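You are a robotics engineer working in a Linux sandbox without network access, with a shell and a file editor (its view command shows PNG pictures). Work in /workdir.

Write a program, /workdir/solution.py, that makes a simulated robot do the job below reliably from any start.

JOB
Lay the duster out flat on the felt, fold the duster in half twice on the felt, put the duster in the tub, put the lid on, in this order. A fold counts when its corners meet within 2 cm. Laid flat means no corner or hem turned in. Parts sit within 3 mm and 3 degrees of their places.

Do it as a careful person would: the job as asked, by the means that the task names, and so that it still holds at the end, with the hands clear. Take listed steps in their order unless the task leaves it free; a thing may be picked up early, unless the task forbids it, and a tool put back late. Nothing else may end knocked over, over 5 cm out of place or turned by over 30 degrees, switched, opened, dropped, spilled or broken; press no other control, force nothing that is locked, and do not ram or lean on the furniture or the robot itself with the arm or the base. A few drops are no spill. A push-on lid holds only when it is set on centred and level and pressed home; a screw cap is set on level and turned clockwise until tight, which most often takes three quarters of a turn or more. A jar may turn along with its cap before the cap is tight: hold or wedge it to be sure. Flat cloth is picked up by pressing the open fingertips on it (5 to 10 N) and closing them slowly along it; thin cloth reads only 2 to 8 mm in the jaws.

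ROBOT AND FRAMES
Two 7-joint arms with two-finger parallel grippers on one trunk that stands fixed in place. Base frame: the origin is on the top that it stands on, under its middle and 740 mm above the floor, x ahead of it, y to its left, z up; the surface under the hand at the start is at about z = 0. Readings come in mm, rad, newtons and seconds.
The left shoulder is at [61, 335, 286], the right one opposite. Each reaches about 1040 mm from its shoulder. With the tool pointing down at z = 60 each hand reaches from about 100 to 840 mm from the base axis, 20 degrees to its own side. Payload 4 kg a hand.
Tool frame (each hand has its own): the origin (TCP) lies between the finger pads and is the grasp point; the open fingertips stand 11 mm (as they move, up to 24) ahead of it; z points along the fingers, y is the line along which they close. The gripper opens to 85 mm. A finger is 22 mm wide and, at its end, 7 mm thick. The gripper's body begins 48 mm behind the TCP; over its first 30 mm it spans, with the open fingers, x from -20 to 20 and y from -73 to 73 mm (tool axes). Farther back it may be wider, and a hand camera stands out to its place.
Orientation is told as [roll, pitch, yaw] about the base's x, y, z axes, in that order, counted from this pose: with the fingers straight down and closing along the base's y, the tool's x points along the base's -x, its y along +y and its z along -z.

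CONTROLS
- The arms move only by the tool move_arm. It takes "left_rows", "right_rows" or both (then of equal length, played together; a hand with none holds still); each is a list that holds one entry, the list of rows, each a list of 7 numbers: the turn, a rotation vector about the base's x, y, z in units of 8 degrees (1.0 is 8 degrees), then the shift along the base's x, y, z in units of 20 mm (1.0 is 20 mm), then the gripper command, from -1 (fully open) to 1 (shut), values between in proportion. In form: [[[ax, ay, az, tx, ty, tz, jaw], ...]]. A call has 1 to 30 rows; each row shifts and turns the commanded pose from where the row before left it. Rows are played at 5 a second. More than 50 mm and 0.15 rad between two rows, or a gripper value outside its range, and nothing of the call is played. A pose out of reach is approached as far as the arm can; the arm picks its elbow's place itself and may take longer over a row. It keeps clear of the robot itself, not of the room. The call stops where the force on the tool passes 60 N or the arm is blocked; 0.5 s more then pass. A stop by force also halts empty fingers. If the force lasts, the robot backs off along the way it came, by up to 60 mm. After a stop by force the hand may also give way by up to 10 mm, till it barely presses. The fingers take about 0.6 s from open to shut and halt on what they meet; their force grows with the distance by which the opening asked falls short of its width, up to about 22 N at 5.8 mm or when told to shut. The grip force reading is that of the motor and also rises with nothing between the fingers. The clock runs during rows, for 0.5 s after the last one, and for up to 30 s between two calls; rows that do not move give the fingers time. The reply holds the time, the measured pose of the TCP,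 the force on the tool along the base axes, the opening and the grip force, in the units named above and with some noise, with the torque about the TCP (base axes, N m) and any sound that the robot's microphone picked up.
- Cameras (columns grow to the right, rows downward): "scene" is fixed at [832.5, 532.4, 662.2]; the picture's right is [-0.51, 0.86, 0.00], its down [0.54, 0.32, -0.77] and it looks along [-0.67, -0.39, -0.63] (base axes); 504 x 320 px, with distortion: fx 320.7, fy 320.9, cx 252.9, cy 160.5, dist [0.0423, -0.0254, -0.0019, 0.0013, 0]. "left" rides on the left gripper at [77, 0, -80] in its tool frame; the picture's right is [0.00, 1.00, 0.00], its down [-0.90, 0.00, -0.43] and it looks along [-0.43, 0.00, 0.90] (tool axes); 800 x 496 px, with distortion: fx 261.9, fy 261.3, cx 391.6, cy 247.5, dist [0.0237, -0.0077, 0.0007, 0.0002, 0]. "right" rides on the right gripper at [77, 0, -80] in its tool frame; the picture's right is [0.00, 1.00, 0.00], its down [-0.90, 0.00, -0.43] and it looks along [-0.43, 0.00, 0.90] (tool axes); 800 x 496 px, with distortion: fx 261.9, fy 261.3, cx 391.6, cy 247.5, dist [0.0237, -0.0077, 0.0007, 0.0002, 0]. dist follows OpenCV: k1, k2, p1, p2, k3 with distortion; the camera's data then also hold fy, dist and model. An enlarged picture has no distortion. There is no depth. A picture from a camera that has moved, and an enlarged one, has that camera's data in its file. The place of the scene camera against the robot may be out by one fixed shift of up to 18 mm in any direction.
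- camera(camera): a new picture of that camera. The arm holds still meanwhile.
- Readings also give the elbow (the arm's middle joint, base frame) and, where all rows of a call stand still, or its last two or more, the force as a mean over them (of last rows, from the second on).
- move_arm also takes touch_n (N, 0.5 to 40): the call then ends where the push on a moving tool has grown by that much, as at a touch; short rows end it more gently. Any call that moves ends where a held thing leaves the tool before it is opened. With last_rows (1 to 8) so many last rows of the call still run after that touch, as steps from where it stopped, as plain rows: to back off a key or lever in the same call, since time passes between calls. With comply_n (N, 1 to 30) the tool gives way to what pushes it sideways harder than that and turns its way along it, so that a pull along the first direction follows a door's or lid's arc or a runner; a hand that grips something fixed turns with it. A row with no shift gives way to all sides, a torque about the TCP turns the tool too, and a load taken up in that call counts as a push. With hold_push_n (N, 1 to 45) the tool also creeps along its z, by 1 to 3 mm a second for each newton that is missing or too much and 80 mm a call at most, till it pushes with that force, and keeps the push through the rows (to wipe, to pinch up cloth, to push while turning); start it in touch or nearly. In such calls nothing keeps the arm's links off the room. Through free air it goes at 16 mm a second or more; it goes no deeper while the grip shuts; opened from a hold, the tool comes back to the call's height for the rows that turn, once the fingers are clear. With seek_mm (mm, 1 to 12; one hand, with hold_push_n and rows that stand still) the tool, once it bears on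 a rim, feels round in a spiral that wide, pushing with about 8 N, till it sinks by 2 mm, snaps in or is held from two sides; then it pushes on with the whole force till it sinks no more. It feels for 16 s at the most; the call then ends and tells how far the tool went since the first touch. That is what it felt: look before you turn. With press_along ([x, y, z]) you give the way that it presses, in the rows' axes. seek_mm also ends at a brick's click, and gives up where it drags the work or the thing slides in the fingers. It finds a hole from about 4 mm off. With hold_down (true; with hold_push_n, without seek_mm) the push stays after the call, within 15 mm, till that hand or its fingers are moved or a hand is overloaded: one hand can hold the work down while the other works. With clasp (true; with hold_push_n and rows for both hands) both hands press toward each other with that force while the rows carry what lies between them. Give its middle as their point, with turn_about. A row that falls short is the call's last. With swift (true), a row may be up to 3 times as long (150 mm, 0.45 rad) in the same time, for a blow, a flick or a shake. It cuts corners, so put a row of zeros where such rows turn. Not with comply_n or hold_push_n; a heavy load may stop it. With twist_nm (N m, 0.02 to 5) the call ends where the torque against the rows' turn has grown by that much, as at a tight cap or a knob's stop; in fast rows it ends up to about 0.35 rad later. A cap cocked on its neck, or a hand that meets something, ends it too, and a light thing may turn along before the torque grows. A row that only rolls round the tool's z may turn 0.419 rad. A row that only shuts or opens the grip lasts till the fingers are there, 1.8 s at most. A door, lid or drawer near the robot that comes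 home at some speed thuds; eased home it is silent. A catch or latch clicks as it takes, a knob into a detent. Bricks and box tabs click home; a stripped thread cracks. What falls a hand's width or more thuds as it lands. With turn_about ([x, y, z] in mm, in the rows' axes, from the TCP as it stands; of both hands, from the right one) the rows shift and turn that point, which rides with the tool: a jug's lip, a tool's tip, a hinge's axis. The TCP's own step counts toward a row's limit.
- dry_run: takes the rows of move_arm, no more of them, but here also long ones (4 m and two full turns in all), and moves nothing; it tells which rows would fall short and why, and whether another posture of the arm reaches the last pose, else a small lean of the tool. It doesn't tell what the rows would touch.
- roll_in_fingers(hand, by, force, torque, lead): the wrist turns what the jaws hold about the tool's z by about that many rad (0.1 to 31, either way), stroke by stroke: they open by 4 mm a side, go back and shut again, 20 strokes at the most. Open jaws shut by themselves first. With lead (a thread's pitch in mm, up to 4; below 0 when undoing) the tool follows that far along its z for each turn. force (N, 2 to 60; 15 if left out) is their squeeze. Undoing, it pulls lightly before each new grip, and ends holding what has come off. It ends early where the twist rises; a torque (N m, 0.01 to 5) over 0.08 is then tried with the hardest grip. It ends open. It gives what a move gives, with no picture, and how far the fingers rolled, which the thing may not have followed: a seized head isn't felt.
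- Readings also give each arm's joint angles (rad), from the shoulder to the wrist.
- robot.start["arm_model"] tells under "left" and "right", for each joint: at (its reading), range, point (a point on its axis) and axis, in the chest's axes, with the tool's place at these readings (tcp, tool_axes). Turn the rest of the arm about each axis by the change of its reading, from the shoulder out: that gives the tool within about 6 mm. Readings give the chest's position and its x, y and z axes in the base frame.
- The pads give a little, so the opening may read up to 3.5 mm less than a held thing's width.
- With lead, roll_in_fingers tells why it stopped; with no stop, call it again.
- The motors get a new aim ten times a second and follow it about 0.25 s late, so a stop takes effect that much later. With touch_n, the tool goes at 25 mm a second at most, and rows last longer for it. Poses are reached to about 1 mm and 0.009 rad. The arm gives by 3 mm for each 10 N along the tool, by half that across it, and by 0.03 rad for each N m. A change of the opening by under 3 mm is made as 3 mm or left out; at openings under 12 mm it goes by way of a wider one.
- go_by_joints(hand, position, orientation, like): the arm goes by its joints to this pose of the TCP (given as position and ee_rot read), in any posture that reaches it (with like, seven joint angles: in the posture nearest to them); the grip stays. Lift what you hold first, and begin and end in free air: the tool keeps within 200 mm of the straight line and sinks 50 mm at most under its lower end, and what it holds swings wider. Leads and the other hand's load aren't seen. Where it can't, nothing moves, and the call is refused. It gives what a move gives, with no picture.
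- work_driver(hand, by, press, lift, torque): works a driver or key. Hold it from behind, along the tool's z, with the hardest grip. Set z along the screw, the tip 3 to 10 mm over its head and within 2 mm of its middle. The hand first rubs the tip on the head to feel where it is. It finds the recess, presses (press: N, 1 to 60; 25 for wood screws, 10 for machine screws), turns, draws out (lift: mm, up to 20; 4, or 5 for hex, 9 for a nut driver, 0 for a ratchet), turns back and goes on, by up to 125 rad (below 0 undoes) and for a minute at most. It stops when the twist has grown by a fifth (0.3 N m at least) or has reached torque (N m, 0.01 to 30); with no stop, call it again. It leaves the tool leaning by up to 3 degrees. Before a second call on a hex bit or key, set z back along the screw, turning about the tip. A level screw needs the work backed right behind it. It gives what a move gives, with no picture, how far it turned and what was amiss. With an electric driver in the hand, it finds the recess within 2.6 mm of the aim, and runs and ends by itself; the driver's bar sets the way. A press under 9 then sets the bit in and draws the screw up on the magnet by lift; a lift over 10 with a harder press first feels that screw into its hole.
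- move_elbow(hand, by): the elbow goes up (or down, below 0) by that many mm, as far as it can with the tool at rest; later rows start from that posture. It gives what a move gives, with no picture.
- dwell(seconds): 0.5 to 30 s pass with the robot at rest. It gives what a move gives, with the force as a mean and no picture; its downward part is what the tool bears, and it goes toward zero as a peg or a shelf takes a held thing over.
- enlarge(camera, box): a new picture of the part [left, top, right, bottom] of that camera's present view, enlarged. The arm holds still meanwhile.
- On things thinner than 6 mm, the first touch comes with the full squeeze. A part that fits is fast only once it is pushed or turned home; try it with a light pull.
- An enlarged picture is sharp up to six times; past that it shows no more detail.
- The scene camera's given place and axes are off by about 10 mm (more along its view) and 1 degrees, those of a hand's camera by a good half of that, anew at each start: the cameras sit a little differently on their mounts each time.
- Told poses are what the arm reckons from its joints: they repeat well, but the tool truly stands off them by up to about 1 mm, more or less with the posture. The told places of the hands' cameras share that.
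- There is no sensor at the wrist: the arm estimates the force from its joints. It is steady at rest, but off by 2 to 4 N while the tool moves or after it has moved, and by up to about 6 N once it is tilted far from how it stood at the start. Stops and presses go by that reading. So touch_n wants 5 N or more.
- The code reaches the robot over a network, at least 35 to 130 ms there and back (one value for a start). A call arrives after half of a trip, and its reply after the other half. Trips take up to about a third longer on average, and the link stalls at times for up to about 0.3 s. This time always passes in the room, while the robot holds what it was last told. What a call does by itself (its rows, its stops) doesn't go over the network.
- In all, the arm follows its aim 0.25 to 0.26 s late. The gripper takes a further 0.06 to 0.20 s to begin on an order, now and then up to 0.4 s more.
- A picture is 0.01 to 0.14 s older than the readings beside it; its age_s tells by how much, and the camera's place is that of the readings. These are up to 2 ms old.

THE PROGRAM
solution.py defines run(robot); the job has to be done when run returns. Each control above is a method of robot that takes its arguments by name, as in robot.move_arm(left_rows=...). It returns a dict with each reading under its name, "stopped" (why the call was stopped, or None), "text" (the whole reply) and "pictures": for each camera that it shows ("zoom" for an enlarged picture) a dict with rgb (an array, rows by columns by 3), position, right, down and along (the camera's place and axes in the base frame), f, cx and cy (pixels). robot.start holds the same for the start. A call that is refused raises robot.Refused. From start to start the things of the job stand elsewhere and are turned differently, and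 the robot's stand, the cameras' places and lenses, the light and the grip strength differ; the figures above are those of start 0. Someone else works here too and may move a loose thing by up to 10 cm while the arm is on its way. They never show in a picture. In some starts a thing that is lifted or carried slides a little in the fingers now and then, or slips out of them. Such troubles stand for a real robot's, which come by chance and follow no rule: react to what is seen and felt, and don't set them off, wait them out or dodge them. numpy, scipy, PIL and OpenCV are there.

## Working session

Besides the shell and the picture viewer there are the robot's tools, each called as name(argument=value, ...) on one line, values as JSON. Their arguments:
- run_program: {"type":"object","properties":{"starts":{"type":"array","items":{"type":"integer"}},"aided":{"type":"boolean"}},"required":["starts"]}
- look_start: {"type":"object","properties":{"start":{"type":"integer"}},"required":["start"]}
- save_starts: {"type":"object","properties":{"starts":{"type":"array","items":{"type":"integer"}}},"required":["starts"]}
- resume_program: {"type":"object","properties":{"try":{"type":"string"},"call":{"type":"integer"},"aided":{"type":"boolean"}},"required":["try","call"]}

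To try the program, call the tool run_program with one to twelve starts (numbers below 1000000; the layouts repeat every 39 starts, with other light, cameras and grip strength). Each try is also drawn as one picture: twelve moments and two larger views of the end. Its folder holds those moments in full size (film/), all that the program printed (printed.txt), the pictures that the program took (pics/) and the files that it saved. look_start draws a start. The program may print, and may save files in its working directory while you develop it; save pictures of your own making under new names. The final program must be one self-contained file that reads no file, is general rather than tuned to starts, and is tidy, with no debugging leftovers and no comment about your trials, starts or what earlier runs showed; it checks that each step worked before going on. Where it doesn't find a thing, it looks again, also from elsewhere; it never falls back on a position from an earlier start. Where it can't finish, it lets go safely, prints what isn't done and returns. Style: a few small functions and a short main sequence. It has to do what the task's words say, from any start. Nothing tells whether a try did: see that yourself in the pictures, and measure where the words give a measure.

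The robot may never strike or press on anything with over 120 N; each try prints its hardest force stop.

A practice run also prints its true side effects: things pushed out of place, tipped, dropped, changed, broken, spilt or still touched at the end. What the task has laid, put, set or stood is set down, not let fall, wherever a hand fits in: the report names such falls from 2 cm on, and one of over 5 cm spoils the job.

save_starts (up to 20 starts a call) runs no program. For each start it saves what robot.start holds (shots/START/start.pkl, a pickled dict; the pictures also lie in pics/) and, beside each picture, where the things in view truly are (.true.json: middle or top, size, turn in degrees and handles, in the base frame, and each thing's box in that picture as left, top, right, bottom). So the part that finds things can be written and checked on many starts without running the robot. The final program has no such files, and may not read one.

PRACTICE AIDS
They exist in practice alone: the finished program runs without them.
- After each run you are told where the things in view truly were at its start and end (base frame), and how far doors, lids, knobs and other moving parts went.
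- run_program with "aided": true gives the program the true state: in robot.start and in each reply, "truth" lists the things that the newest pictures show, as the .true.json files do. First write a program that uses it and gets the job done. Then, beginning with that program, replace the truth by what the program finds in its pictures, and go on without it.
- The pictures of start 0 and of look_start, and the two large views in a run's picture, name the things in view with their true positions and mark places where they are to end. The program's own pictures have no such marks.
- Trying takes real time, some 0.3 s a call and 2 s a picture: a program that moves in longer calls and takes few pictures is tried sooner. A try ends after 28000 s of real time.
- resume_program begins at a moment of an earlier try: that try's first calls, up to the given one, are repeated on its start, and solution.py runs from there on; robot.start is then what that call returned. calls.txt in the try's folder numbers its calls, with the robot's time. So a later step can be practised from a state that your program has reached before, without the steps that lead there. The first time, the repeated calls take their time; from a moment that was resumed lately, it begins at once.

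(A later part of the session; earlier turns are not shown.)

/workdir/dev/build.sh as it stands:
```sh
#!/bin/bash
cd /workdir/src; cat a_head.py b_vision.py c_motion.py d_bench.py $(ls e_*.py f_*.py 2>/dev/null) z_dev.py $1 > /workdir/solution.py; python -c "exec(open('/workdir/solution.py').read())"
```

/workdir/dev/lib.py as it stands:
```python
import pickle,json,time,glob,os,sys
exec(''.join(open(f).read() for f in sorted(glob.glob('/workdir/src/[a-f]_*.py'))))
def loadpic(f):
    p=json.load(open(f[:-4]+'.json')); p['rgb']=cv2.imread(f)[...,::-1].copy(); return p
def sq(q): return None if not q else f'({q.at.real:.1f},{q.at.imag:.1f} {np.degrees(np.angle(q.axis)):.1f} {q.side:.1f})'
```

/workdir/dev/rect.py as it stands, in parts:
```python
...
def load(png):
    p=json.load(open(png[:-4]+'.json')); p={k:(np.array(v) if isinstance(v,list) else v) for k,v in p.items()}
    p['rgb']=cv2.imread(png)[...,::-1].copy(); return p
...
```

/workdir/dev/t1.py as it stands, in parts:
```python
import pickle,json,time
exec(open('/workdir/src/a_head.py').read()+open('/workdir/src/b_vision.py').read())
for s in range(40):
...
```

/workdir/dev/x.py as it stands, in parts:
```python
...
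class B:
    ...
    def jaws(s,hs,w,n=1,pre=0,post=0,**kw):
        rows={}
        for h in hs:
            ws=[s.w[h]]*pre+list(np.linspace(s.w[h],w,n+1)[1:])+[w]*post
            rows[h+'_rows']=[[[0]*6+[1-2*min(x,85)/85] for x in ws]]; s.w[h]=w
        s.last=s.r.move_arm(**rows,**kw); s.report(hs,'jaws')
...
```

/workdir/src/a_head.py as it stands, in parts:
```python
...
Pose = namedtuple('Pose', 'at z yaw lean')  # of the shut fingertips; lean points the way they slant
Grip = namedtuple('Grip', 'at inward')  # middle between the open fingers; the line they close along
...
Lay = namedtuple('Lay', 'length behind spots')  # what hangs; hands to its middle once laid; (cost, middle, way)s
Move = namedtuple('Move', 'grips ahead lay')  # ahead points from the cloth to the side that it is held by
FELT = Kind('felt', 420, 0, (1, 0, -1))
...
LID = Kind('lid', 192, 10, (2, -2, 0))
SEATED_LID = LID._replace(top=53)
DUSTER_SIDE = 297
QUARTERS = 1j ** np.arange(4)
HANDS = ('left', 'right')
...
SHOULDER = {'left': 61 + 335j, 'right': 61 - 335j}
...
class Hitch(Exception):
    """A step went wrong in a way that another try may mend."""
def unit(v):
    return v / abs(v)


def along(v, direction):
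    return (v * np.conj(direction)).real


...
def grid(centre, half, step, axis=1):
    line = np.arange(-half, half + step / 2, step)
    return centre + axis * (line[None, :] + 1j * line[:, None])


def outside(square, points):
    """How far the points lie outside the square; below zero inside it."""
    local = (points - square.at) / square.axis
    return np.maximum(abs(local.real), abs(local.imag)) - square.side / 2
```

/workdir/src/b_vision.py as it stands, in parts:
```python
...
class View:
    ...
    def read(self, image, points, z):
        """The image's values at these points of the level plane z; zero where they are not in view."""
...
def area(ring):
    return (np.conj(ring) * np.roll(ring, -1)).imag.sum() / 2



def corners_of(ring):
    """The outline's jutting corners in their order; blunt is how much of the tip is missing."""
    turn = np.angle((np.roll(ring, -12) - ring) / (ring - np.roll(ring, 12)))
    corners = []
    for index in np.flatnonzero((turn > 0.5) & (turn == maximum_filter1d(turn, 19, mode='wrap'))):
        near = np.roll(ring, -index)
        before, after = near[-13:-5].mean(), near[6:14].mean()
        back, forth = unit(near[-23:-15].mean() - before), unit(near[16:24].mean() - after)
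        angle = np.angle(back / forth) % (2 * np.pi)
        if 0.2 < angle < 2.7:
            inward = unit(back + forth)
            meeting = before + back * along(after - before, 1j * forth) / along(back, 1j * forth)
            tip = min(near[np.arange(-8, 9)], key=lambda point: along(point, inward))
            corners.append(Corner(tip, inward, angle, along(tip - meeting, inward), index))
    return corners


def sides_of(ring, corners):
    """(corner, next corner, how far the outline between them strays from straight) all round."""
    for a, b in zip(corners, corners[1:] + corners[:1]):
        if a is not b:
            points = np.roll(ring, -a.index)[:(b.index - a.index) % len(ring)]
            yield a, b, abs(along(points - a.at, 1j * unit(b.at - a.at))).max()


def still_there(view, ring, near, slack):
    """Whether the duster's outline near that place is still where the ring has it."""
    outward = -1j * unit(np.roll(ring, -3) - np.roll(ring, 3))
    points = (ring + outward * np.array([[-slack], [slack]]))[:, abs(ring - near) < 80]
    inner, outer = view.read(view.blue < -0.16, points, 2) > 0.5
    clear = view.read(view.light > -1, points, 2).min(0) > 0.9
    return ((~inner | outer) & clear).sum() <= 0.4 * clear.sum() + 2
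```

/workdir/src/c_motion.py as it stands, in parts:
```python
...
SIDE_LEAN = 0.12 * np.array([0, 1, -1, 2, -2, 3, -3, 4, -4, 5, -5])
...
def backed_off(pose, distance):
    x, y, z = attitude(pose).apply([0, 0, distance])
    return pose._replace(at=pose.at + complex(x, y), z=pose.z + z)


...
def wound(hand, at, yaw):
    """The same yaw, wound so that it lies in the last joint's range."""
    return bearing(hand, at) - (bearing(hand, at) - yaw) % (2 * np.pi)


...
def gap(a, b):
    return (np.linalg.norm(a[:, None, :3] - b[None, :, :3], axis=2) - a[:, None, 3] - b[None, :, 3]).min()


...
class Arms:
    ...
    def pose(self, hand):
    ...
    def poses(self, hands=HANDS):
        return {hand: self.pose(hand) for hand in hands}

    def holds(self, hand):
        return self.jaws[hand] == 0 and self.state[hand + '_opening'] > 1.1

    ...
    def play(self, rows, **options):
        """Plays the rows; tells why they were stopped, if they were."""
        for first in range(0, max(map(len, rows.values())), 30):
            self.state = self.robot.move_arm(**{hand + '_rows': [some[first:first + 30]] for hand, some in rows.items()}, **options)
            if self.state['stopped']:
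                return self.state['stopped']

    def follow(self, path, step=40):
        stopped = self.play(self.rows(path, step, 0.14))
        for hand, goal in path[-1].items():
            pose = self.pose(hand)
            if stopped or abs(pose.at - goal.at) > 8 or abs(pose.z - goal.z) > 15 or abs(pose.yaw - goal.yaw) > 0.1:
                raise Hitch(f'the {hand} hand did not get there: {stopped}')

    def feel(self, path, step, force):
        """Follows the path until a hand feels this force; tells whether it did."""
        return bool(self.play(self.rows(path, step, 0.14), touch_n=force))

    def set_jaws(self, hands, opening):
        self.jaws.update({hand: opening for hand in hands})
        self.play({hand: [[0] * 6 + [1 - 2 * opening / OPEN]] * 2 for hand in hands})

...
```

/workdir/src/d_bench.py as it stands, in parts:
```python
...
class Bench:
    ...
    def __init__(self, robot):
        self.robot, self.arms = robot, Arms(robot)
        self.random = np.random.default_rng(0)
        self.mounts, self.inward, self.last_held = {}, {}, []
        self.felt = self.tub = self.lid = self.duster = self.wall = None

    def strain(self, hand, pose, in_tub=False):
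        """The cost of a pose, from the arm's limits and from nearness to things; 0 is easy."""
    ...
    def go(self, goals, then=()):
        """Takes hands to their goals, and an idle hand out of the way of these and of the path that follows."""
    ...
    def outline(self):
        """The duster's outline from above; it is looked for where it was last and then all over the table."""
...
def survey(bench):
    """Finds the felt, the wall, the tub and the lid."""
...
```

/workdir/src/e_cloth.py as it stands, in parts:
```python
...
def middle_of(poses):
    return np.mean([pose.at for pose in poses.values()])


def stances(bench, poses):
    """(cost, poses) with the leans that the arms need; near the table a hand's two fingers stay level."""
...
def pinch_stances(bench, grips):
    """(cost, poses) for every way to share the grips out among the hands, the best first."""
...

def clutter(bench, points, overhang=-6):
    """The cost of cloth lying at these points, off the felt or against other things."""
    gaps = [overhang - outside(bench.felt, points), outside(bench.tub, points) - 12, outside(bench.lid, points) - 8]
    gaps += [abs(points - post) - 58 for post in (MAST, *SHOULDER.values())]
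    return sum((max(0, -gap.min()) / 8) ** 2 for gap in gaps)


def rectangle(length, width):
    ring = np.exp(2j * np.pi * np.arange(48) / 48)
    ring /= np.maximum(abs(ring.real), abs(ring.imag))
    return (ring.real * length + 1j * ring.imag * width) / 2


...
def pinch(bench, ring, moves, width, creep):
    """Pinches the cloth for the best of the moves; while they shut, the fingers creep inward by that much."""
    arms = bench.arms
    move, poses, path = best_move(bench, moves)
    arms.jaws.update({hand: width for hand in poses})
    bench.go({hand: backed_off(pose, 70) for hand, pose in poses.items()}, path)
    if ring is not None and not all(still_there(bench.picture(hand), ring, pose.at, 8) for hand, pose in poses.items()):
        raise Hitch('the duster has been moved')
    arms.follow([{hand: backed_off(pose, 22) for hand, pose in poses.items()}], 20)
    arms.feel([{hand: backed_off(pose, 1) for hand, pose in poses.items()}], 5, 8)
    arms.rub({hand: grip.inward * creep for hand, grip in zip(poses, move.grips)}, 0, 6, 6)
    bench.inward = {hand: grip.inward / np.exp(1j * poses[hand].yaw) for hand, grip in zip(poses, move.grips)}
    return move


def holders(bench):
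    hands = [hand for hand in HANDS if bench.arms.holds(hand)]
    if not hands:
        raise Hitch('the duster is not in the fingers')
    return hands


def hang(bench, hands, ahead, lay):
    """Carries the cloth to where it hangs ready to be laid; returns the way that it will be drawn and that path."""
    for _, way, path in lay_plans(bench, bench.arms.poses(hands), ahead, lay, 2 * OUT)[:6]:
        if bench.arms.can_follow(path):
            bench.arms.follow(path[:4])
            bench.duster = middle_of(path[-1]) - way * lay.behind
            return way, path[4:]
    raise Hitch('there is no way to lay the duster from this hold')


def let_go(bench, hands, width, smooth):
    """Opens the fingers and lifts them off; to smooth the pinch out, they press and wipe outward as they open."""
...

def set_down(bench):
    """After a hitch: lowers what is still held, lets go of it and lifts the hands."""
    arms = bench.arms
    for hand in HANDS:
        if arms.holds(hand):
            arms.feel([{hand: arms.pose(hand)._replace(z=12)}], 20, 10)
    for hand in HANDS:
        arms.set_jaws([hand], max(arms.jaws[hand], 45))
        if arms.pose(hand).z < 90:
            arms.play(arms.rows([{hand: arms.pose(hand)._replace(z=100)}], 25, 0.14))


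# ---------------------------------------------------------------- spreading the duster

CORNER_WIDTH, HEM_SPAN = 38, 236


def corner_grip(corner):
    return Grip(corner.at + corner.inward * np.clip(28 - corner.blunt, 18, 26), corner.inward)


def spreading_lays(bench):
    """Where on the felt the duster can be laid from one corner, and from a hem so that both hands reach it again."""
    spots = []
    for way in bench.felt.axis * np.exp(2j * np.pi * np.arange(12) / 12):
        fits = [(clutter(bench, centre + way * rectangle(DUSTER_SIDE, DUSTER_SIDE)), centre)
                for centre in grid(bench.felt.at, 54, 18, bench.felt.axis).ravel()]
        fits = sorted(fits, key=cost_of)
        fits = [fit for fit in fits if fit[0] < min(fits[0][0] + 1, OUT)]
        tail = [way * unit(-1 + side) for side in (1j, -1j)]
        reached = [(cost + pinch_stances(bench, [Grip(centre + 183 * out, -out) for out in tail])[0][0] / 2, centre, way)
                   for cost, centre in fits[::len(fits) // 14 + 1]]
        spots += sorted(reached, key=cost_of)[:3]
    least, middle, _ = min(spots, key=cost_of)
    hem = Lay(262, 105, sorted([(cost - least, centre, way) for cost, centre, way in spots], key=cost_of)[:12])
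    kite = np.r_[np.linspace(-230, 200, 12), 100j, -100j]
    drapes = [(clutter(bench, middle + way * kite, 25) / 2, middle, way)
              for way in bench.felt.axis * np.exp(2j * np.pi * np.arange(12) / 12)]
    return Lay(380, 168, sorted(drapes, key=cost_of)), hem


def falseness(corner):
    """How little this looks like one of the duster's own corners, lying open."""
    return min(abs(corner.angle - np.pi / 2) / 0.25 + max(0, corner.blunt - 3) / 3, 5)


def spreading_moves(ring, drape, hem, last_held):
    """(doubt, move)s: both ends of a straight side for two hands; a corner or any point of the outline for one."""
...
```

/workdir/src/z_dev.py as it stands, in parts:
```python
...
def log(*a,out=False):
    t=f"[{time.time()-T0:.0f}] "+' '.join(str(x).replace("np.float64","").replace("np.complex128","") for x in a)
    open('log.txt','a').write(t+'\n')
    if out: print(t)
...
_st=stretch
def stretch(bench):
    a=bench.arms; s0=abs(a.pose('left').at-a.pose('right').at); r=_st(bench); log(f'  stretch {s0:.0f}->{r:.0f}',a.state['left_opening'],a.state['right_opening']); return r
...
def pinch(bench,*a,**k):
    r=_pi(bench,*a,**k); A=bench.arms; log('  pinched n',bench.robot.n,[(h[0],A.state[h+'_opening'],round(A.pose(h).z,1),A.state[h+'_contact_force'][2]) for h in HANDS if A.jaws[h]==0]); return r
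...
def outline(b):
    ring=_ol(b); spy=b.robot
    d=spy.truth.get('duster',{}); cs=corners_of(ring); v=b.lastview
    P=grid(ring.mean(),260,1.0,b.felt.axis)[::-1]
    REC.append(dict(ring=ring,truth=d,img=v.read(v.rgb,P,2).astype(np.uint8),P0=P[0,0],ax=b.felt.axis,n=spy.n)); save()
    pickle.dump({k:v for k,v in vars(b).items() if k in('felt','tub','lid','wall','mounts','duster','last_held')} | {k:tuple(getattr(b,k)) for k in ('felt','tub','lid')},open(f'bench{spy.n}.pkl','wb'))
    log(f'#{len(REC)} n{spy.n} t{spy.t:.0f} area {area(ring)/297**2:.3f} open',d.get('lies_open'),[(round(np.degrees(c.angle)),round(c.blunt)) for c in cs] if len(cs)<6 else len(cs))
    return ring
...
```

View /workdir/view/m.png

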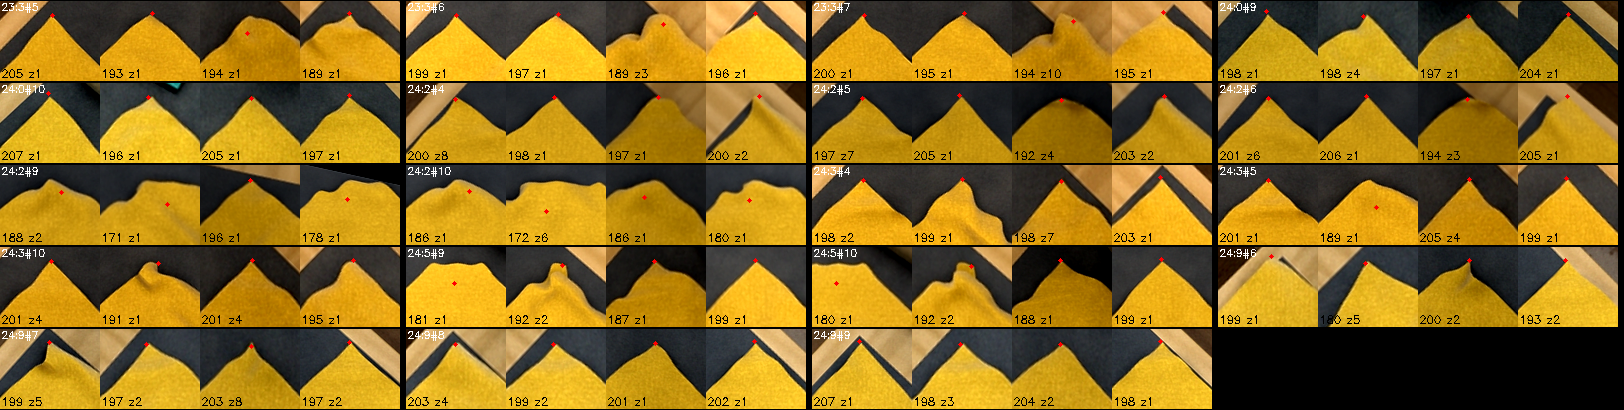

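```bash
cd /workdir; cat > dev/t3.py <<'E'
exec(open('/workdir/dev/lib.py').read())
rows=[]
for f in sorted(sum([glob.glob(f'/workdir/runs/{r}*/rec.pkl') for r in sys.argv[1].split(',')],[])):
    for i,r in enumerate(pickle.load(open(f,'rb'))):
        ring=r['ring']
        if area(ring)<0.89*297**2: continue
        C=np.array([complex(*c[:2]) for c in r['truth']['own_corners']]); m=ring.mean()
        d=(ring-m); ax=np.exp(1j*np.angle((abs(d)**4*d**4).sum())/4)
        for k in range(4):
            o=ax*1j**k; j=np.argmax(along(C-m,o)); h=along(ring-m,o); tip=h.max()
            w=[np.ptp(along(ring[h>tip-dd],1j*o)) for dd in (4,8,16)]
            rows.append((round(along(C[j]-m,o)-tip),round(tip),*np.round(w).astype(int)))
rows.sort()
print('true-tip, tipdist, w4,w8,w16')
print(' | '.join(' '.join(map(str,r)) for r in rows[:26])); R=np.array([r for r in rows if r[0]>=-1]); print(len(R),np.percentile(R,[0,10,50,90,100],axis=0))
E
python dev/t3.py 023,024
```

```text
true-tip, tipdist, w4,w8,w16
-28 172 70 78 90 | -25 189 18 36 57 | -22 171 48 75 89 | -19 180 53 60 74 | -18 180 23 51 80 | -18 181 54 60 75 | -17 178 39 47 79 | -15 186 24 40 65 | -15 194 26 36 51 | -11 188 12 23 71 | -10 186 18 44 71 | -7 189 20 26 37 | -5 194 14 19 37 | -4 192 14 16 21 | -3 192 12 15 22 | -2 203 7 13 33 | -1 180 11 18 39 | -1 191 12 14 45 | -1 192 23 41 62 | -1 194 26 39 61 | -1 198 9 16 31 | -1 200 10 20 36 | 0 196 11 20 44 | 0 197 10 18 34 | 0 197 10 18 45 | 0 197 10 20 42
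60 [[-1.000e+00  1.800e+02  7.000e+00  1.100e+01  2.500e+01]
 [-1.000e-01  1.929e+02  8.900e+00  1.600e+01  3.100e+01]
 [ 1.000e+00  1.990e+02  1.000e+01  1.800e+01  3.700e+01]
 [ 3.000e+00  2.050e+02  1.420e+01  2.910e+01  4.910e+01]
 [ 6.000e+00  2.070e+02  2.600e+01  4.100e+01  6.200e+01]]
```

```bash
cd /workdir; python - <<'E'
p='src/b_vision.py'; s=open(p).read()
s=s.replace('''def still_there(''','''def quad_of(ring):
    """Where the lines along the four sides of a roughly oblong outline meet, anticlockwise, a longest side first."""
    box = cv2.boxPoints(cv2.minAreaRect(np.float32(np.c_[ring.real, ring.imag]))) @ [1, 1j]
    ends = sorted(np.argmin(abs(ring - corner)) for corner in box)
    lines = []
    for first, last in zip(ends, ends[1:] + [ends[0] + len(ring)]):
        stretch = np.take(ring, np.linspace(first, last + 1, 40).astype(int), mode='wrap')
        lines.append((stretch[5:20].mean(), stretch[20:35].mean() - stretch[5:20].mean()))
    quad = np.array([crossing(*lines[k - 1], *lines[k]) for k in range(4)])
    return np.roll(quad, -np.argmax(abs(np.roll(quad, -1) - quad)))


def crossing(point, way, other_point, other_way):
    return point + way * along(other_point - point, 1j * other_way) / (along(way, 1j * other_way) or 1e-9)


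def tip_toward(ring, way):
    """How far the outline reaches that way from its middle, and how wide it is 8 and 16 mm short of there."""
    local = (ring - ring.mean()) / way
    reach = local.real.max()
    return reach, np.ptp(local.imag[local.real > reach - 8]), np.ptp(local.imag[local.real > reach - 16])


def still_there(''')
s=s.replace("""            meeting = before + back * along(after - before, 1j * forth) / along(back, 1j * forth)
""","").replace("along(tip - meeting, inward)","along(tip - crossing(before, back, after, forth), inward)")
open(p,'w').write(s)

p='src/e_cloth.py'; s=open(p).read()
a=s.index("def holders("); b=s.index("def hang(")
s=s[:a]+s[b:]
s=s.replace("""zip(poses, move.grips)}
    return move
""","""zip(poses, move.grips)}
    if not all(map(arms.holds, poses)):
        let_go(bench, list(poses), width + 6, creep + 8 * bool(creep))
        raise Hitch('the pinch took nothing')
    return move, list(poses)
""")
s=s.replace("pose.at, 8) for hand","pose.at, 10) for hand")
a=s.index("def set_down("); b=s.index("def falseness(")
s=s[:a]+'''def set_down(bench):
    """After a hitch: lowers what is still held, on the felt if it can, lets go of it and lifts the hands."""
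    arms = bench.arms
    held = arms.poses([hand for hand in HANDS if arms.holds(hand)])
    if held and max(pose.z for pose in held.values()) > 40:
        over_felt = {hand: pose._replace(at=pose.at + bench.middle - middle_of(held), z=60) for hand, pose in held.items()}
        try:
            bench.go(stances(bench, over_felt)[1])
        except Hitch:
            pass
        arms.feel([{hand: arms.pose(hand)._replace(z=10) for hand in held}], 20, 10)
        bench.duster = middle_of(arms.poses(held))
    for hand in HANDS:
        arms.set_jaws([hand], max(arms.jaws[hand], 45))
        if arms.pose(hand).z < 90:
            arms.play(arms.rows([{hand: arms.pose(hand)._replace(z=100)}], 25, 0.14))


def felt_spots(bench, length, width, onward):
    """The best (cost, middle, way)s for cloth of this size on the felt; onward(middle, way) costs the next step."""
    spots, shape = [], rectangle(length, width)
    room = (FELT.side - width) / 2 - 12
    for way in bench.felt.axis * np.exp(2j * np.pi * np.arange(24) / 24):
        fits = sorted([(clutter(bench, middle + way * shape) + abs(middle - bench.middle) / 400, middle)
                       for middle in grid(bench.felt.at, room, room / 4, bench.felt.axis).ravel()], key=cost_of)
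        spots += [(cost, middle, way) for cost, middle in fits if cost < fits[0][0] + 1]
    spots = sorted(spots, key=cost_of)
    spots = [spot for spot in spots if spot[0] < spots[0][0] + 4]
    spots = sorted([(cost + onward(middle, way), middle, way) for cost, middle, way in spots[::len(spots) // 150 + 1]], key=cost_of)
    kept = []
    for cost, middle, way in spots:
        if not any(abs(way - other) < 0.3 and abs(middle - near) < 45 for _, near, other in kept):
            kept.append((cost - spots[0][0], middle, way))
    return kept[:16]


# ---------------------------------------------------------------- spreading the duster

CORNER_WIDTH = 38


def corner_grip(corner):
    return Grip(corner.at + corner.inward * np.clip(29 - corner.blunt, 18, 27), corner.inward)


def spreading_lays(bench):
    """How the duster can be laid on the felt: from one corner, and from a hem so that two hands reach another hem."""
    def regrip(middle, way):
        for extra, hem in ((0, -way), (1, 1j * way), (1, -1j * way)):
            outward = hem * unit(1 + np.array([1j, -1j]))
            yield extra + pinch_stances(bench, [Grip(middle + 178 * out, -out) for out in outward])[0][0] / 2

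    def onward(middle, way):
        costs = regrip(middle, way)
        tail = next(costs)
        return tail if tail < 1.5 else min(tail, *costs)
    bench.middle = bench.felt.at
    hem = Lay(262, 112, felt_spots(bench, DUSTER_SIDE, DUSTER_SIDE, onward))
    bench.middle = hem.spots[0][1]
    kite = np.r_[np.linspace(-230, 200, 12), 100j, -100j]
    drapes = [(clutter(bench, bench.middle + way * kite, 15) / 2, bench.middle, way)
              for way in bench.felt.axis * np.exp(2j * np.pi * np.arange(12) / 12)]
    return Lay(380, 168, sorted(drapes, key=cost_of)), hem


'''+s[b:]
a=s.index("def stretch("); 
s=s[:a]+'''def stretch(bench, sure):
    """Draws the hands apart until the cloth between them is taut: by a little where it is sure to be a whole hem."""
    arms = bench.arms

    def apart(by):
        held = arms.poses()
        return [{hand: pose._replace(at=pose.at + by / 2 * unit(pose.at - middle_of(held))) for hand, pose in held.items()}]

    def span():
        return abs(arms.pose('left').at - arms.pose('right').at)
    arms.follow(apart(np.clip(234 - span(), 5, 12) if sure else 4), 3)
    if not sure and arms.feel(apart(max(300 - span(), 10)), 2, 3.5):
        arms.follow(apart(-5))


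def spread(bench, ring, moves):
    """One round of lifting the duster and laying it down again."""
    nearly_flat = area(ring) > 0.89 * DUSTER_SIDE ** 2
    move, hands = pinch(bench, ring if nearly_flat else None, moves, CORNER_WIDTH, CORNER_WIDTH / 2 - 2)
    way, path = hang(bench, hands, move.ahead, move.lay)
    if len(hands) == 2:
        stretch(bench, nearly_flat and abs(move.grips[0].at - move.grips[1].at) > 238)
        _, path = hang(bench, hands, way, move.lay)
    bench.arms.follow(path, 25)
    let_go(bench, hands, CORNER_WIDTH + 6, CORNER_WIDTH / 2 + 6)


def lies_flat(bench, ring):
    """Whether the duster lies open on the felt, with four pointed corners and straight hems."""
    quad = quad_of(ring)
    tips = [tip_toward(ring, unit(corner - ring.mean())) for corner in quad]
    return (area(ring) > 0.925 * DUSTER_SIDE ** 2 and outside(bench.felt, ring).max() < 0
            and all(reach > 194 and narrow < 28 and 26 < wide < 52 for reach, narrow, wide in tips)
            and all(stray < 13 for _, _, stray in sides_of(ring, corners_of(ring))))


def flatten(bench):
    """Lays the duster out until it lies flat; returns its outline."""
    drape, hem = spreading_lays(bench)
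    best = stale = 0
    for _ in range(30):
        try:
            ring = bench.outline()
            if lies_flat(bench, ring):
                return ring
            best, stale = (area(ring), 0) if area(ring) > best + 1000 else (best, stale + 1)
            moves = spreading_moves(ring, drape, hem, bench.last_held)
            if stale > 5:
                moves, best = [entry for entry in moves if entry[1].lay is drape], 0
            spread(bench, ring, [(doubt + bench.random.normal(0, 0.4), move) for doubt, move in moves])
        except Hitch:
            set_down(bench)
    raise Hitch('the duster does not come to lie flat')
'''
s=s.replace("def clutter(bench, points, overhang=-6):","def clutter(bench, points, overhang=-20):").replace("outside(bench.tub, points) - 12, outside(bench.lid, points) - 8]","outside(bench.tub, points) - 20, outside(bench.lid, points) - 12]").replace("(max(0, -gap.min()) / 8) ** 2","(max(0, -gap.min()) / 11) ** 2").replace("abs(points - post) - 58","abs(points - post) - 66")
open(p,'w').write(s)
p='src/d_bench.py'; s=open(p).read()
s=s.replace("self.felt = self.tub = self.lid = self.duster = self.wall = None","self.felt = self.tub = self.lid = self.wall = self.duster = self.middle = None")
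open(p,'w').write(s)
E
cat > src/f_finish.py <<'E'


# ---------------------------------------------------------------- folding, stowing and closing

FOLD_WIDTH = 50


def crease_grips(quad):
    """Grips at both ends of the line that halves the first and the third side; the fingers close across it."""
    start, end = quad[:2].mean(), quad[2:].mean()
    way = unit(end - start)
    return [Grip(start + 16 * way, 1j * way), Grip(end - 16 * way, 1j * way)]


def fold(bench, ring, quads, spots):
    """Lifts the duster by the line that halves it, so that the halves hang together, and lays them down."""
    lay = Lay(147, 75, spots)
    moves = [(0, Move(grips, grips[0].inward * side, lay)) for grips in map(crease_grips, quads) for side in (1, -1)]
    move, hands = pinch(bench, ring, moves, FOLD_WIDTH, 0)
    way, path = hang(bench, hands, move.ahead, lay)
    bench.arms.follow(path, 20)
    let_go(bench, hands, 40, 0)
    return way, bench.outline()


def fold_twice(bench, ring):
    """Folds the flat duster in half twice; returns its outline and the way that the last fold faces."""
    half = DUSTER_SIDE / 2

    def refold(middle, way):
        return pinch_stances(bench, [Grip(middle + side * 58 * way, 1j * way) for side in (1, -1)])[0][0] / 2

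    def facing_tub(middle, way):
        return abs(np.angle((bench.tub.at - middle) / way)) * 2
    quad = quad_of(ring)
    _, ring = fold(bench, ring, [quad, np.roll(quad, 1)], felt_spots(bench, half, DUSTER_SIDE, refold))
    way, ring = fold(bench, ring, [quad_of(ring)], felt_spots(bench, half, half, facing_tub))
    return ring, way


def lid_plans(bench):
    """(cost, hand, pose at the knob, pose over the tub), the best first."""
    lid, tub, plans = bench.lid, bench.tub, []
    turns = [turn for turn in np.angle(tub.axis / lid.axis * QUARTERS) if abs(turn) < 2]
    for hand, way, lean, turn in product(HANDS, np.exp(2j * np.pi * np.arange(12) / 12), SIDE_LEAN, turns):
        yaw = wound(hand, lid.at, np.angle(way))
        pick, place = (backed_off(Pose(at, z + 8 * abs(lean), yaw + angle, lean * way * np.exp(1j * angle)), -12)
                       for at, z, angle in ((lid.at, 24, 0), (tub.at, 24 + SEATED_LID.top - LID.top, turn)))
        cost = bench.strain(hand, pick._replace(z=80)) + bench.strain(hand, place._replace(z=80)) + 8 * lean ** 2 + abs(turn) / 2
        plans.append((cost + (hand not in bench.mounts) + abs(tub.at - SHOULDER[hand]) / 500, hand, pick, place))
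    return sorted(plans, key=cost_of)
E
cat > dev/r3.py <<'E'
def meet(spy):
    d=spy.truth.get('duster')
    if d: C=np.array(d['own_corners']); return [round(np.linalg.norm(C[i]-C[j])) for i,j in ((0,1),(1,2),(2,3),(3,0),(0,2),(1,3))]
_fo=fold
def fold(bench,*a):
    way,ring=_fo(bench,*a); q=quad_of(ring); log('FOLD n',bench.robot.n,'way',np.round(way,3),'sides',np.round(abs(np.roll(q,-1)-q)),meet(bench.robot),out=True); return way,ring
_sd=set_down
def set_down(b): log('HITCH',sys.exc_info()[1]); _sd(b)
def test(spy,b):
    survey(b); ring=flatten(b); log('FLAT')
    fold_twice(b,ring)
E
sed -i 's/^def stretch(bench):/def stretch(bench,sure):/; s/r=_st(bench); log(f.  stretch {s0:.0f}->{r:.0f}./_st(bench,sure); r=abs(a.pose("left").at-a.pose("right").at); log(f"  stretch {sure:d} {s0:.0f}->{r:.0f}"/; s/{sure:d}/{int(sure)}/' src/z_dev.py
sed -i "s/('felt','tub','lid','wall','mounts','duster','last_held')/('wall','mounts','duster','last_held','middle')/" src/z_dev.py
sed -i 's/for _ in range(30):/for _ in range(ROUNDS):/; s/^CORNER_WIDTH = 38/CORNER_WIDTH, ROUNDS = 38, 30/' src/e_cloth.py; echo "ROUNDS=10" >> dev/r3.py
dev/build.sh ../dev/r3.py; rm -f /tmp/log.txt; python dev/mock.py 2 8 | tail; grep -E 'HITCH|EXC|move' /tmp/log.txt
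```

```text
== start 2
[20] FOLD n 85 way (0.5-0.866j) sides [295. 147. 295. 147.] None
[21] FOLD n 100 way (0.866+0.5j) sides [147. 147. 147. 147.] None
[21] end t 0.0 calls 100 [(0.19), (0.4), (0.97), (0.99), (0.49), (0.24)]
== start 8
[47] EXC Hitch('the duster lies out of reach') [('test', 1021), ('fold_twice', 936), ('fold', 1016), ('fold', 919), ('pinch', 991), ('pinch', 724), ('best_move', 984), ('best_move', 717)]
[47] end t 0.0 calls 67 [(0.19), (0.4), (0.97), (0.99), (0.49), (0.24), (0.19), (0.4), (0.98), (0.99)]
[11]   move doubt 7.0 l(259,77,0 y-272 l0) -> l(593,395,2 y-225 l0) 0.6s
[12]   move doubt 5.8 l(565,369,0 y-225 l0) r(388,279,0 y-133 l0) -> l(459,430,2 y-203 l0) r(330,280,2 y-111 l0) 0.4s
[14]   move doubt 2.4 l(445,428,0 y-180 l0) r(266,248,0 y-90 l0) -> l(484,445,2 y-180 l0) r(305,266,2 y-90 l0) 0.3s
[19]   move doubt 0.0 l(538,340,0 y-135 l0) r(352,154,0 y-135 l0) -> l(652,233,2 y-150 l0) r(424,101,2 y-150 l0) 0.2s
[20]   move doubt 0.0 r(486,207,0 y-225 l15) l(405,288,0 y-45 l8) -> r(480,220,2 y-240 l15) l(423,320,2 y-60 l15) 0.4s
[33]   move doubt 6.9 r(314,-218,0 y-92 l7) -> r(460,-619,2 y-165 l0) 1.0s
[35]   move doubt 6.4 r(508,-566,0 y-135 l0) -> r(460,-619,2 y-165 l0) 1.5s
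[38]   move doubt 3.1 l(387,-265,0 y-360 l0) r(239,-424,0 y-292 l34) -> l(259,-461,2 y-270 l21) r(417,-610,2 y-203 l0) 1.7s
[47] EXC Hitch('the duster lies out of reach') [('test', 1021), ('fold_twice', 936), ('fold', 1016), ('fold', 919), ('pinch', 991), ('pinch', 724), ('best_move', 984), ('best_move', 717)]
```

run_program(starts=[2,0,3,9,10,11], aided=true)

```text
start 2: the program ran to its end; ended at 269 s after 123 calls; force stops 0; side effects: none; picture: runs/025_start2/film.png
truly, at the start (base frame, mm): duster middle [199.0, 77.0, 17.0], its own corners [[311.0, 62.0, 5.0], [261.0, -10.0, 6.0], [125.0, 131.0, 1.0], [252.0, 153.0, 4.0]], 29% lying open; felt top [474.0, 276.0, 0.0], turned 45.0 degrees; duster tub top [768.0, 477.0, 4.0], turned 46.0 degrees; tub middle [768.0, 477.0, 25.0], turned 46.0 degrees; tub lid middle [545.0, 630.0, 17.0], turned -54.0 degrees
truly, at the end (base frame, mm): duster middle [502.0, 282.0, 7.0], its own corners [[444.0, 206.0, 1.0], [410.0, 327.0, 42.0], [418.0, 286.0, 1.0], [474.0, 189.0, 4.0]], 33% lying open; felt top [474.0, 276.0, 0.0], turned 45.0 degrees; duster tub top [768.0, 477.0, 4.0], turned 46.0 degrees; tub middle [768.0, 477.0, 25.0], turned 46.0 degrees; tub lid middle [545.0, 630.0, 17.0], turned -54.0 degrees
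[491] FOLD n 107 way (-0.712+0.703j) sides [298. 148. 296. 151.] [7, 294, 7, 284, 290, 287]
[584] FOLD n 123 way (1+0.006j) sides [264. 206. 180. 116.] [132, 59, 112, 35, 84, 157]
[584] end t 268.5 calls 123 [(0.26), (0.5), (0.58), (0.95), (0.97), (0.5), (0.32)]

start 0: the program ran to its end; ended at 344 s after 170 calls; force stops 0; side effects: none; picture: runs/025_start0/film.png
truly, at the start (base frame, mm): duster middle [-9.0, -154.0, 16.0], its own corners [[81.0, -175.0, 1.0], [29.0, -241.0, 6.0], [-81.0, -88.0, 1.0], [52.0, -79.0, 4.0]], 28% lying open; felt top [262.0, 64.0, 0.0], turned 45.0 degrees; duster tub top [531.0, 183.0, 4.0], turned 128.0 degrees; tub middle [531.0, 183.0, 25.0], turned 128.0 degrees; tub lid middle [313.0, 358.0, 17.0], turned 27.0 degrees
truly, at the end (base frame, mm): duster middle [255.0, 9.0, 10.0], its own corners [[457.0, -40.0, 1.0], [247.0, 53.0, 1.0], [63.0, 7.0, 1.0], [265.0, 37.0, 1.0]], 41% lying open; felt top [262.0, 64.0, 0.0], turned 45.0 degrees; duster tub top [531.0, 183.0, 4.0], turned 128.0 degrees; tub middle [531.0, 183.0, 25.0], turned 128.0 degrees; tub lid middle [313.0, 358.0, 17.0], turned 27.0 degrees
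[676] EXC Hitch('the duster does not come to lie flat') [('test', 1020), ('flatten', 900)]
[676] end t 343.9 calls 170 [(0.26), (0.42), (0.42), (0.93), (0.43), (0.66), (0.39), (0.4), (0.4), (0.39)]

start 3: the program ran to its end; ended at 372 s after 206 calls; force stops 0; side effects: none; picture: runs/025_start3/film.png
truly, at the start (base frame, mm): duster middle [198.0, 102.0, 16.0], its own corners [[288.0, 113.0, 1.0], [261.0, 27.0, 4.0], [107.0, 148.0, 1.0], [240.0, 172.0, 1.0]], 26% lying open; felt top [474.0, 276.0, 0.0], turned 45.0 degrees; duster tub top [730.0, 424.0, 4.0], turned 50.0 degrees; tub middle [730.0, 424.0, 25.0], turned 50.0 degrees; tub lid middle [480.0, 622.0, 17.0], turned -123.0 degrees
truly, at the end (base frame, mm): duster middle [392.0, 105.0, 11.0], its own corners [[398.0, 132.0, 1.0], [472.0, 24.0, 1.0], [387.0, -20.0, 1.0], [265.0, 193.0, 1.0]], 52% lying open; felt top [474.0, 276.0, 0.0], turned 45.0 degrees; duster tub top [730.0, 424.0, 4.0], turned 50.0 degrees; tub middle [730.0, 424.0, 25.0], turned 50.0 degrees; tub lid middle [480.0, 622.0, 17.0], turned -123.0 degrees
[814] EXC Hitch('the duster does not come to lie flat') [('test', 1020), ('flatten', 900)]
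[814] end t 372.3 calls 206 [(0.24), (0.47), (0.59), (0.76), (0.87), (0.92), (0.94), (0.94), (0.96), (0.96)]

start 9: the program ran to its end; ended at 362 s after 176 calls; force stops 0; side effects: none; picture: runs/025_start9/film.png
truly, at the start (base frame, mm): duster middle [-87.0, -156.0, 17.0], its own corners [[17.0, -188.0, 2.0], [-40.0, -250.0, 10.0], [-147.0, -93.0, 1.0], [-55.0, -49.0, 1.0]], 29% lying open; felt top [262.0, 64.0, 0.0], turned 45.0 degrees; duster tub top [584.0, 226.0, 4.0], turned 48.0 degrees; tub middle [584.0, 226.0, 25.0], turned 48.0 degrees; tub lid middle [325.0, 392.0, 17.0], turned 85.0 degrees
truly, at the end (base frame, mm): duster middle [258.0, 49.0, 2.0], its own corners [[457.0, 8.0, 15.0], [209.0, -145.0, 6.0], [59.0, 87.0, 1.0], [294.0, 226.0, 1.0]], 95% lying open; felt top [262.0, 64.0, 0.0], turned 45.0 degrees; duster tub top [584.0, 226.0, 4.0], turned 48.0 degrees; tub middle [584.0, 226.0, 25.0], turned 48.0 degrees; tub lid middle [325.0, 392.0, 17.0], turned 85.0 degrees
[749] EXC Hitch('the duster does not come to lie flat') [('test', 1020), ('flatten', 900)]
[749] end t 362.4 calls 176 [(0.26), (0.27), (0.22), (0.41), (0.49), (0.8), (0.84), (0.85), (0.85), (0.81)]

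start 10: the program ran to its end; ended at 340 s after 173 calls; force stops 5, the hardest at 67 N; side effects: none; picture: runs/025_start10/film.png
truly, at the start (base frame, mm): duster middle [8.0, -170.0, 15.0], its own corners [[107.0, -190.0, 1.0], [66.0, -264.0, 12.0], [-35.0, -103.0, 1.0], [46.0, -79.0, 1.0]], 27% lying open; felt top [262.0, 64.0, 0.0], turned 45.0 degrees; duster tub top [519.0, 230.0, 4.0], turned 44.0 degrees; tub middle [519.0, 230.0, 25.0], turned 44.0 degrees; tub lid middle [274.0, 375.0, 17.0], turned 66.0 degrees
truly, at the end (base frame, mm): duster middle [259.0, 61.0, 2.0], its own corners [[466.0, 67.0, 1.0], [256.0, -129.0, 14.0], [55.0, 56.0, 5.0], [254.0, 265.0, 1.0]], 96% lying open; felt top [262.0, 64.0, 0.0], turned 45.0 degrees; duster tub top [526.0, 236.0, 4.0], turned 47.0 degrees; tub middle [526.0, 236.0, 25.0], turned 47.0 degrees; tub lid middle [274.0, 375.0, 17.0], turned 66.0 degrees
[684] EXC Hitch('the duster does not come to lie flat') [('test', 1020), ('flatten', 900)]
[684] end t 340.1 calls 173 [(0.24), (0.34), (0.43), (0.43), (0.43), (0.52), (0.33), (0.7), (0.87), (0.88)]

start 11: the program ran to its end; ended at 229 s after 109 calls; force stops 0; side effects: none; picture: runs/025_start11/film.png
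truly, at the start (base frame, mm): duster middle [-19.0, -164.0, 17.0], its own corners [[82.0, -181.0, 4.0], [54.0, -239.0, 6.0], [-80.0, -112.0, 1.0], [14.0, -86.0, 1.0]], 25% lying open; felt top [262.0, 64.0, 0.0], turned 45.0 degrees; duster tub top [562.0, 261.0, 4.0], turned 48.0 degrees; tub middle [562.0, 261.0, 25.0], turned 48.0 degrees; tub lid middle [302.0, 382.0, 17.0], turned -149.0 degrees
truly, at the end (base frame, mm): duster middle [326.0, -13.0, 6.0], its own corners [[232.0, -42.0, 1.0], [292.0, -85.0, 1.0], [314.0, -128.0, 6.0], [211.0, -41.0, 1.0]], 32% lying open; felt top [262.0, 64.0, 0.0], turned 45.0 degrees; duster tub top [562.0, 261.0, 4.0], turned 48.0 degrees; tub middle [562.0, 261.0, 25.0], turned 48.0 degrees; tub lid middle [300.0, 393.0, 17.0], turned -151.0 degrees
[433] FOLD n 92 way (0.865-0.501j) sides [297. 156. 295. 144.] [37, 266, 29, 283, 292, 258]
[533] FOLD n 109 way (0.26+0.966j) sides [237. 231. 152. 115.] [74, 49, 135, 21, 119, 92]
[533] end t 229.1 calls 109 [(0.23), (0.31), (0.47), (0.94), (0.49), (0.31)]
```

```bash
cd /workdir; cat > dev/lg.sh <<'E'
#!/bin/bash
# lg.sh RUN starts...
r=$1; shift; for s in "$@"; do echo == $s; grep -a -E '#|pinched|stretch|HITCH|STOP|FOLD|EXC' /workdir/runs/${r}_start$s/log.txt | cut -d' ' -f2- | tr -d "()'" | sed 's/ open .*//; s/ area//; s/ t[0-9]* / /; s/pinched n//; s/, [0-9.-]*, [0-9.-]*\([],]\)/\1/g; s/the //g; s/force on tool passed its limit at//; s/readings are.*//; s/stretch/st/; s/did not get there.*//' | tr '\n' ' ' | sed 's/#/\n#/g' | tr -s ' '| cut -c1-190; done
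E
chmod +x dev/lg.sh; dev/lg.sh 025 0 3 9 10 11; W=200 C=8 PACK=1 python dev/rec.py 025 2:4-7,11:3-6,0:3-10,3:7-10,9:6-9,10:3-10
```

```text
== 0

#1 n27 0.257 34 [l, 5.3] 
#2 n43 0.422 HITCH pinch took nothing 
#3 n57 0.419 63 [l, 5.4, r, 6.0] st 0 211->248 2.0 2.4 
#4 n76 0.930 82 [l, 5.6] 
#5 n90 0.428 95 [l, 3.8, r, 6.8] st 0 197->225 2.7 2.0 
#6 n108 0.665 113 [r, 7.8] 
#7 n121 0.392 HITCH pinch took nothing 
#8 n134 0.396 HITCH pinch took nothing 
#9 n147 0.401 152 [r, 4.9] 
#10 n160 0.388 HITCH pinch took nothing EXC Hitchduster does not come to lie flat [test, 1020, flatten, 900] 
== 3

#1 n22 0.242 27 [l, 5.9] 
#2 n38 0.467 43 [l, 6.1, r, 6.0] st 0 148->179 2.8 2.0 
#3 n56 0.594 61 [l, 4.2, r, 5.9] st 0 196->210 2.0 2.4 
#4 n74 0.762 79 [l, 5.8, r, 5.2] st 0 196->211 2.0 2.4 
#5 n92 0.865 97 [l, 6.7, r, 6.2] st 0 190->231 9.6 2.0 
#6 n110 0.923 117 [l, 4.6, r, 5.8] st 0 196->202 0.8 2.4 
#7 n130 0.937 137 [l, 5.8, r, 5.5] st 0 193->200 2.0 2.0 
#8 n150 0.943 157 [l, 5.3, r, 6.1] st 0 209->213 1.6 2.0 
#9 n170 0.959 177 [l, 5.9, r, 7.2] st 0 198->203 1.6 1.6 
#10 n190 0.959 197 [l, 4.7, r, 6.9] st 0 210->298 0.0 2.0 EXC Hitchduster does not come to lie flat [test, 1020, flatten, 900] 
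== 9

#1 n22 0.256 HITCH no clear way for right and left arm 
#2 n31 0.266 36 [l, 6.4] 
#3 n47 0.222 52 [l, 5.7] 
#4 n60 0.412 66 [r, 6.5] 
#5 n74 0.495 79 [l, 6.5, r, 5.7] st 0 203->237 2.4 2.0 
#6 n92 0.798 97 [l, 6.5, r, 6.6] st 0 202->217 2.0 2.4 
#7 n110 0.844 116 [l, 5.5, r, 4.7] st 0 230->235 2.0 1.6 
#8 n129 0.848 HITCH pinch took nothing 
#9 n143 0.855 148 [l, 6.4, r, 6.4] st 0 205->224 3.2 3.6 
#10 n161 0.811 166 [l, 5.8, r, 7.1] st 0 222->248 1.2 2.4 EXC Hitchduster does not come to lie flat [test, 1020, flatten, 900] 
== 10

#1 n22 0.239 28 [l, 4.2] 
#2 n36 0.341 41 [l, 5.2] 
#3 n49 0.426 51 STOP row 26 left hand: 64 N 57 STOP row 5 left hand: 65 N HITCH right hand 
#4 n62 0.427 64 STOP row 26 left hand: 60 N 70 STOP row 5 left hand: 67 N HITCH right hand 
#5 n75 0.428 80 [r, 7.9] 
#6 n88 0.518 90 STOP row 24 left hand: 60 N 99 [r, 4.7] 
#7 n107 0.334 112 [l, 6.5, r, 7.3] st 0 212->234 2.4 2.9 
#8 n125 0.705 130 [l, 5.7, r, 5.7] st 0 199->212 1.9 1.9 
#9 n143 0.869 HITCH pinch took nothing 
#10 n158 0.879 163 [l, 8.1, r, 5.1] st 0 216->224 1.9 1.9 EXC Hitchduster does not come to lie flat [test, 1020, flatten, 900] 
== 11

#1 n21 0.231 27 [l, 5.6] 
#2 n38 0.314 43 [l, 6.0, r, 4.6] st 0 186->206 3.3 1.9 
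#3 n59 0.465 64 [l, 5.0, r, 4.1] st 0 222->240 1.9 1.9 
#4 n77 0.935 84 [l, 5.4, r, 5.7] 
#5 n92 0.491 FOLD n 92 way 0.865-0.501j sides [297. 156. 295. 144.] [37, 283] 100 [l, 4.6, r, 6.4] 
#6 n109 0.311 FOLD n 109 way 0.26+0.966j sides [237. 231. 152. 115.] [74, 21] 
```

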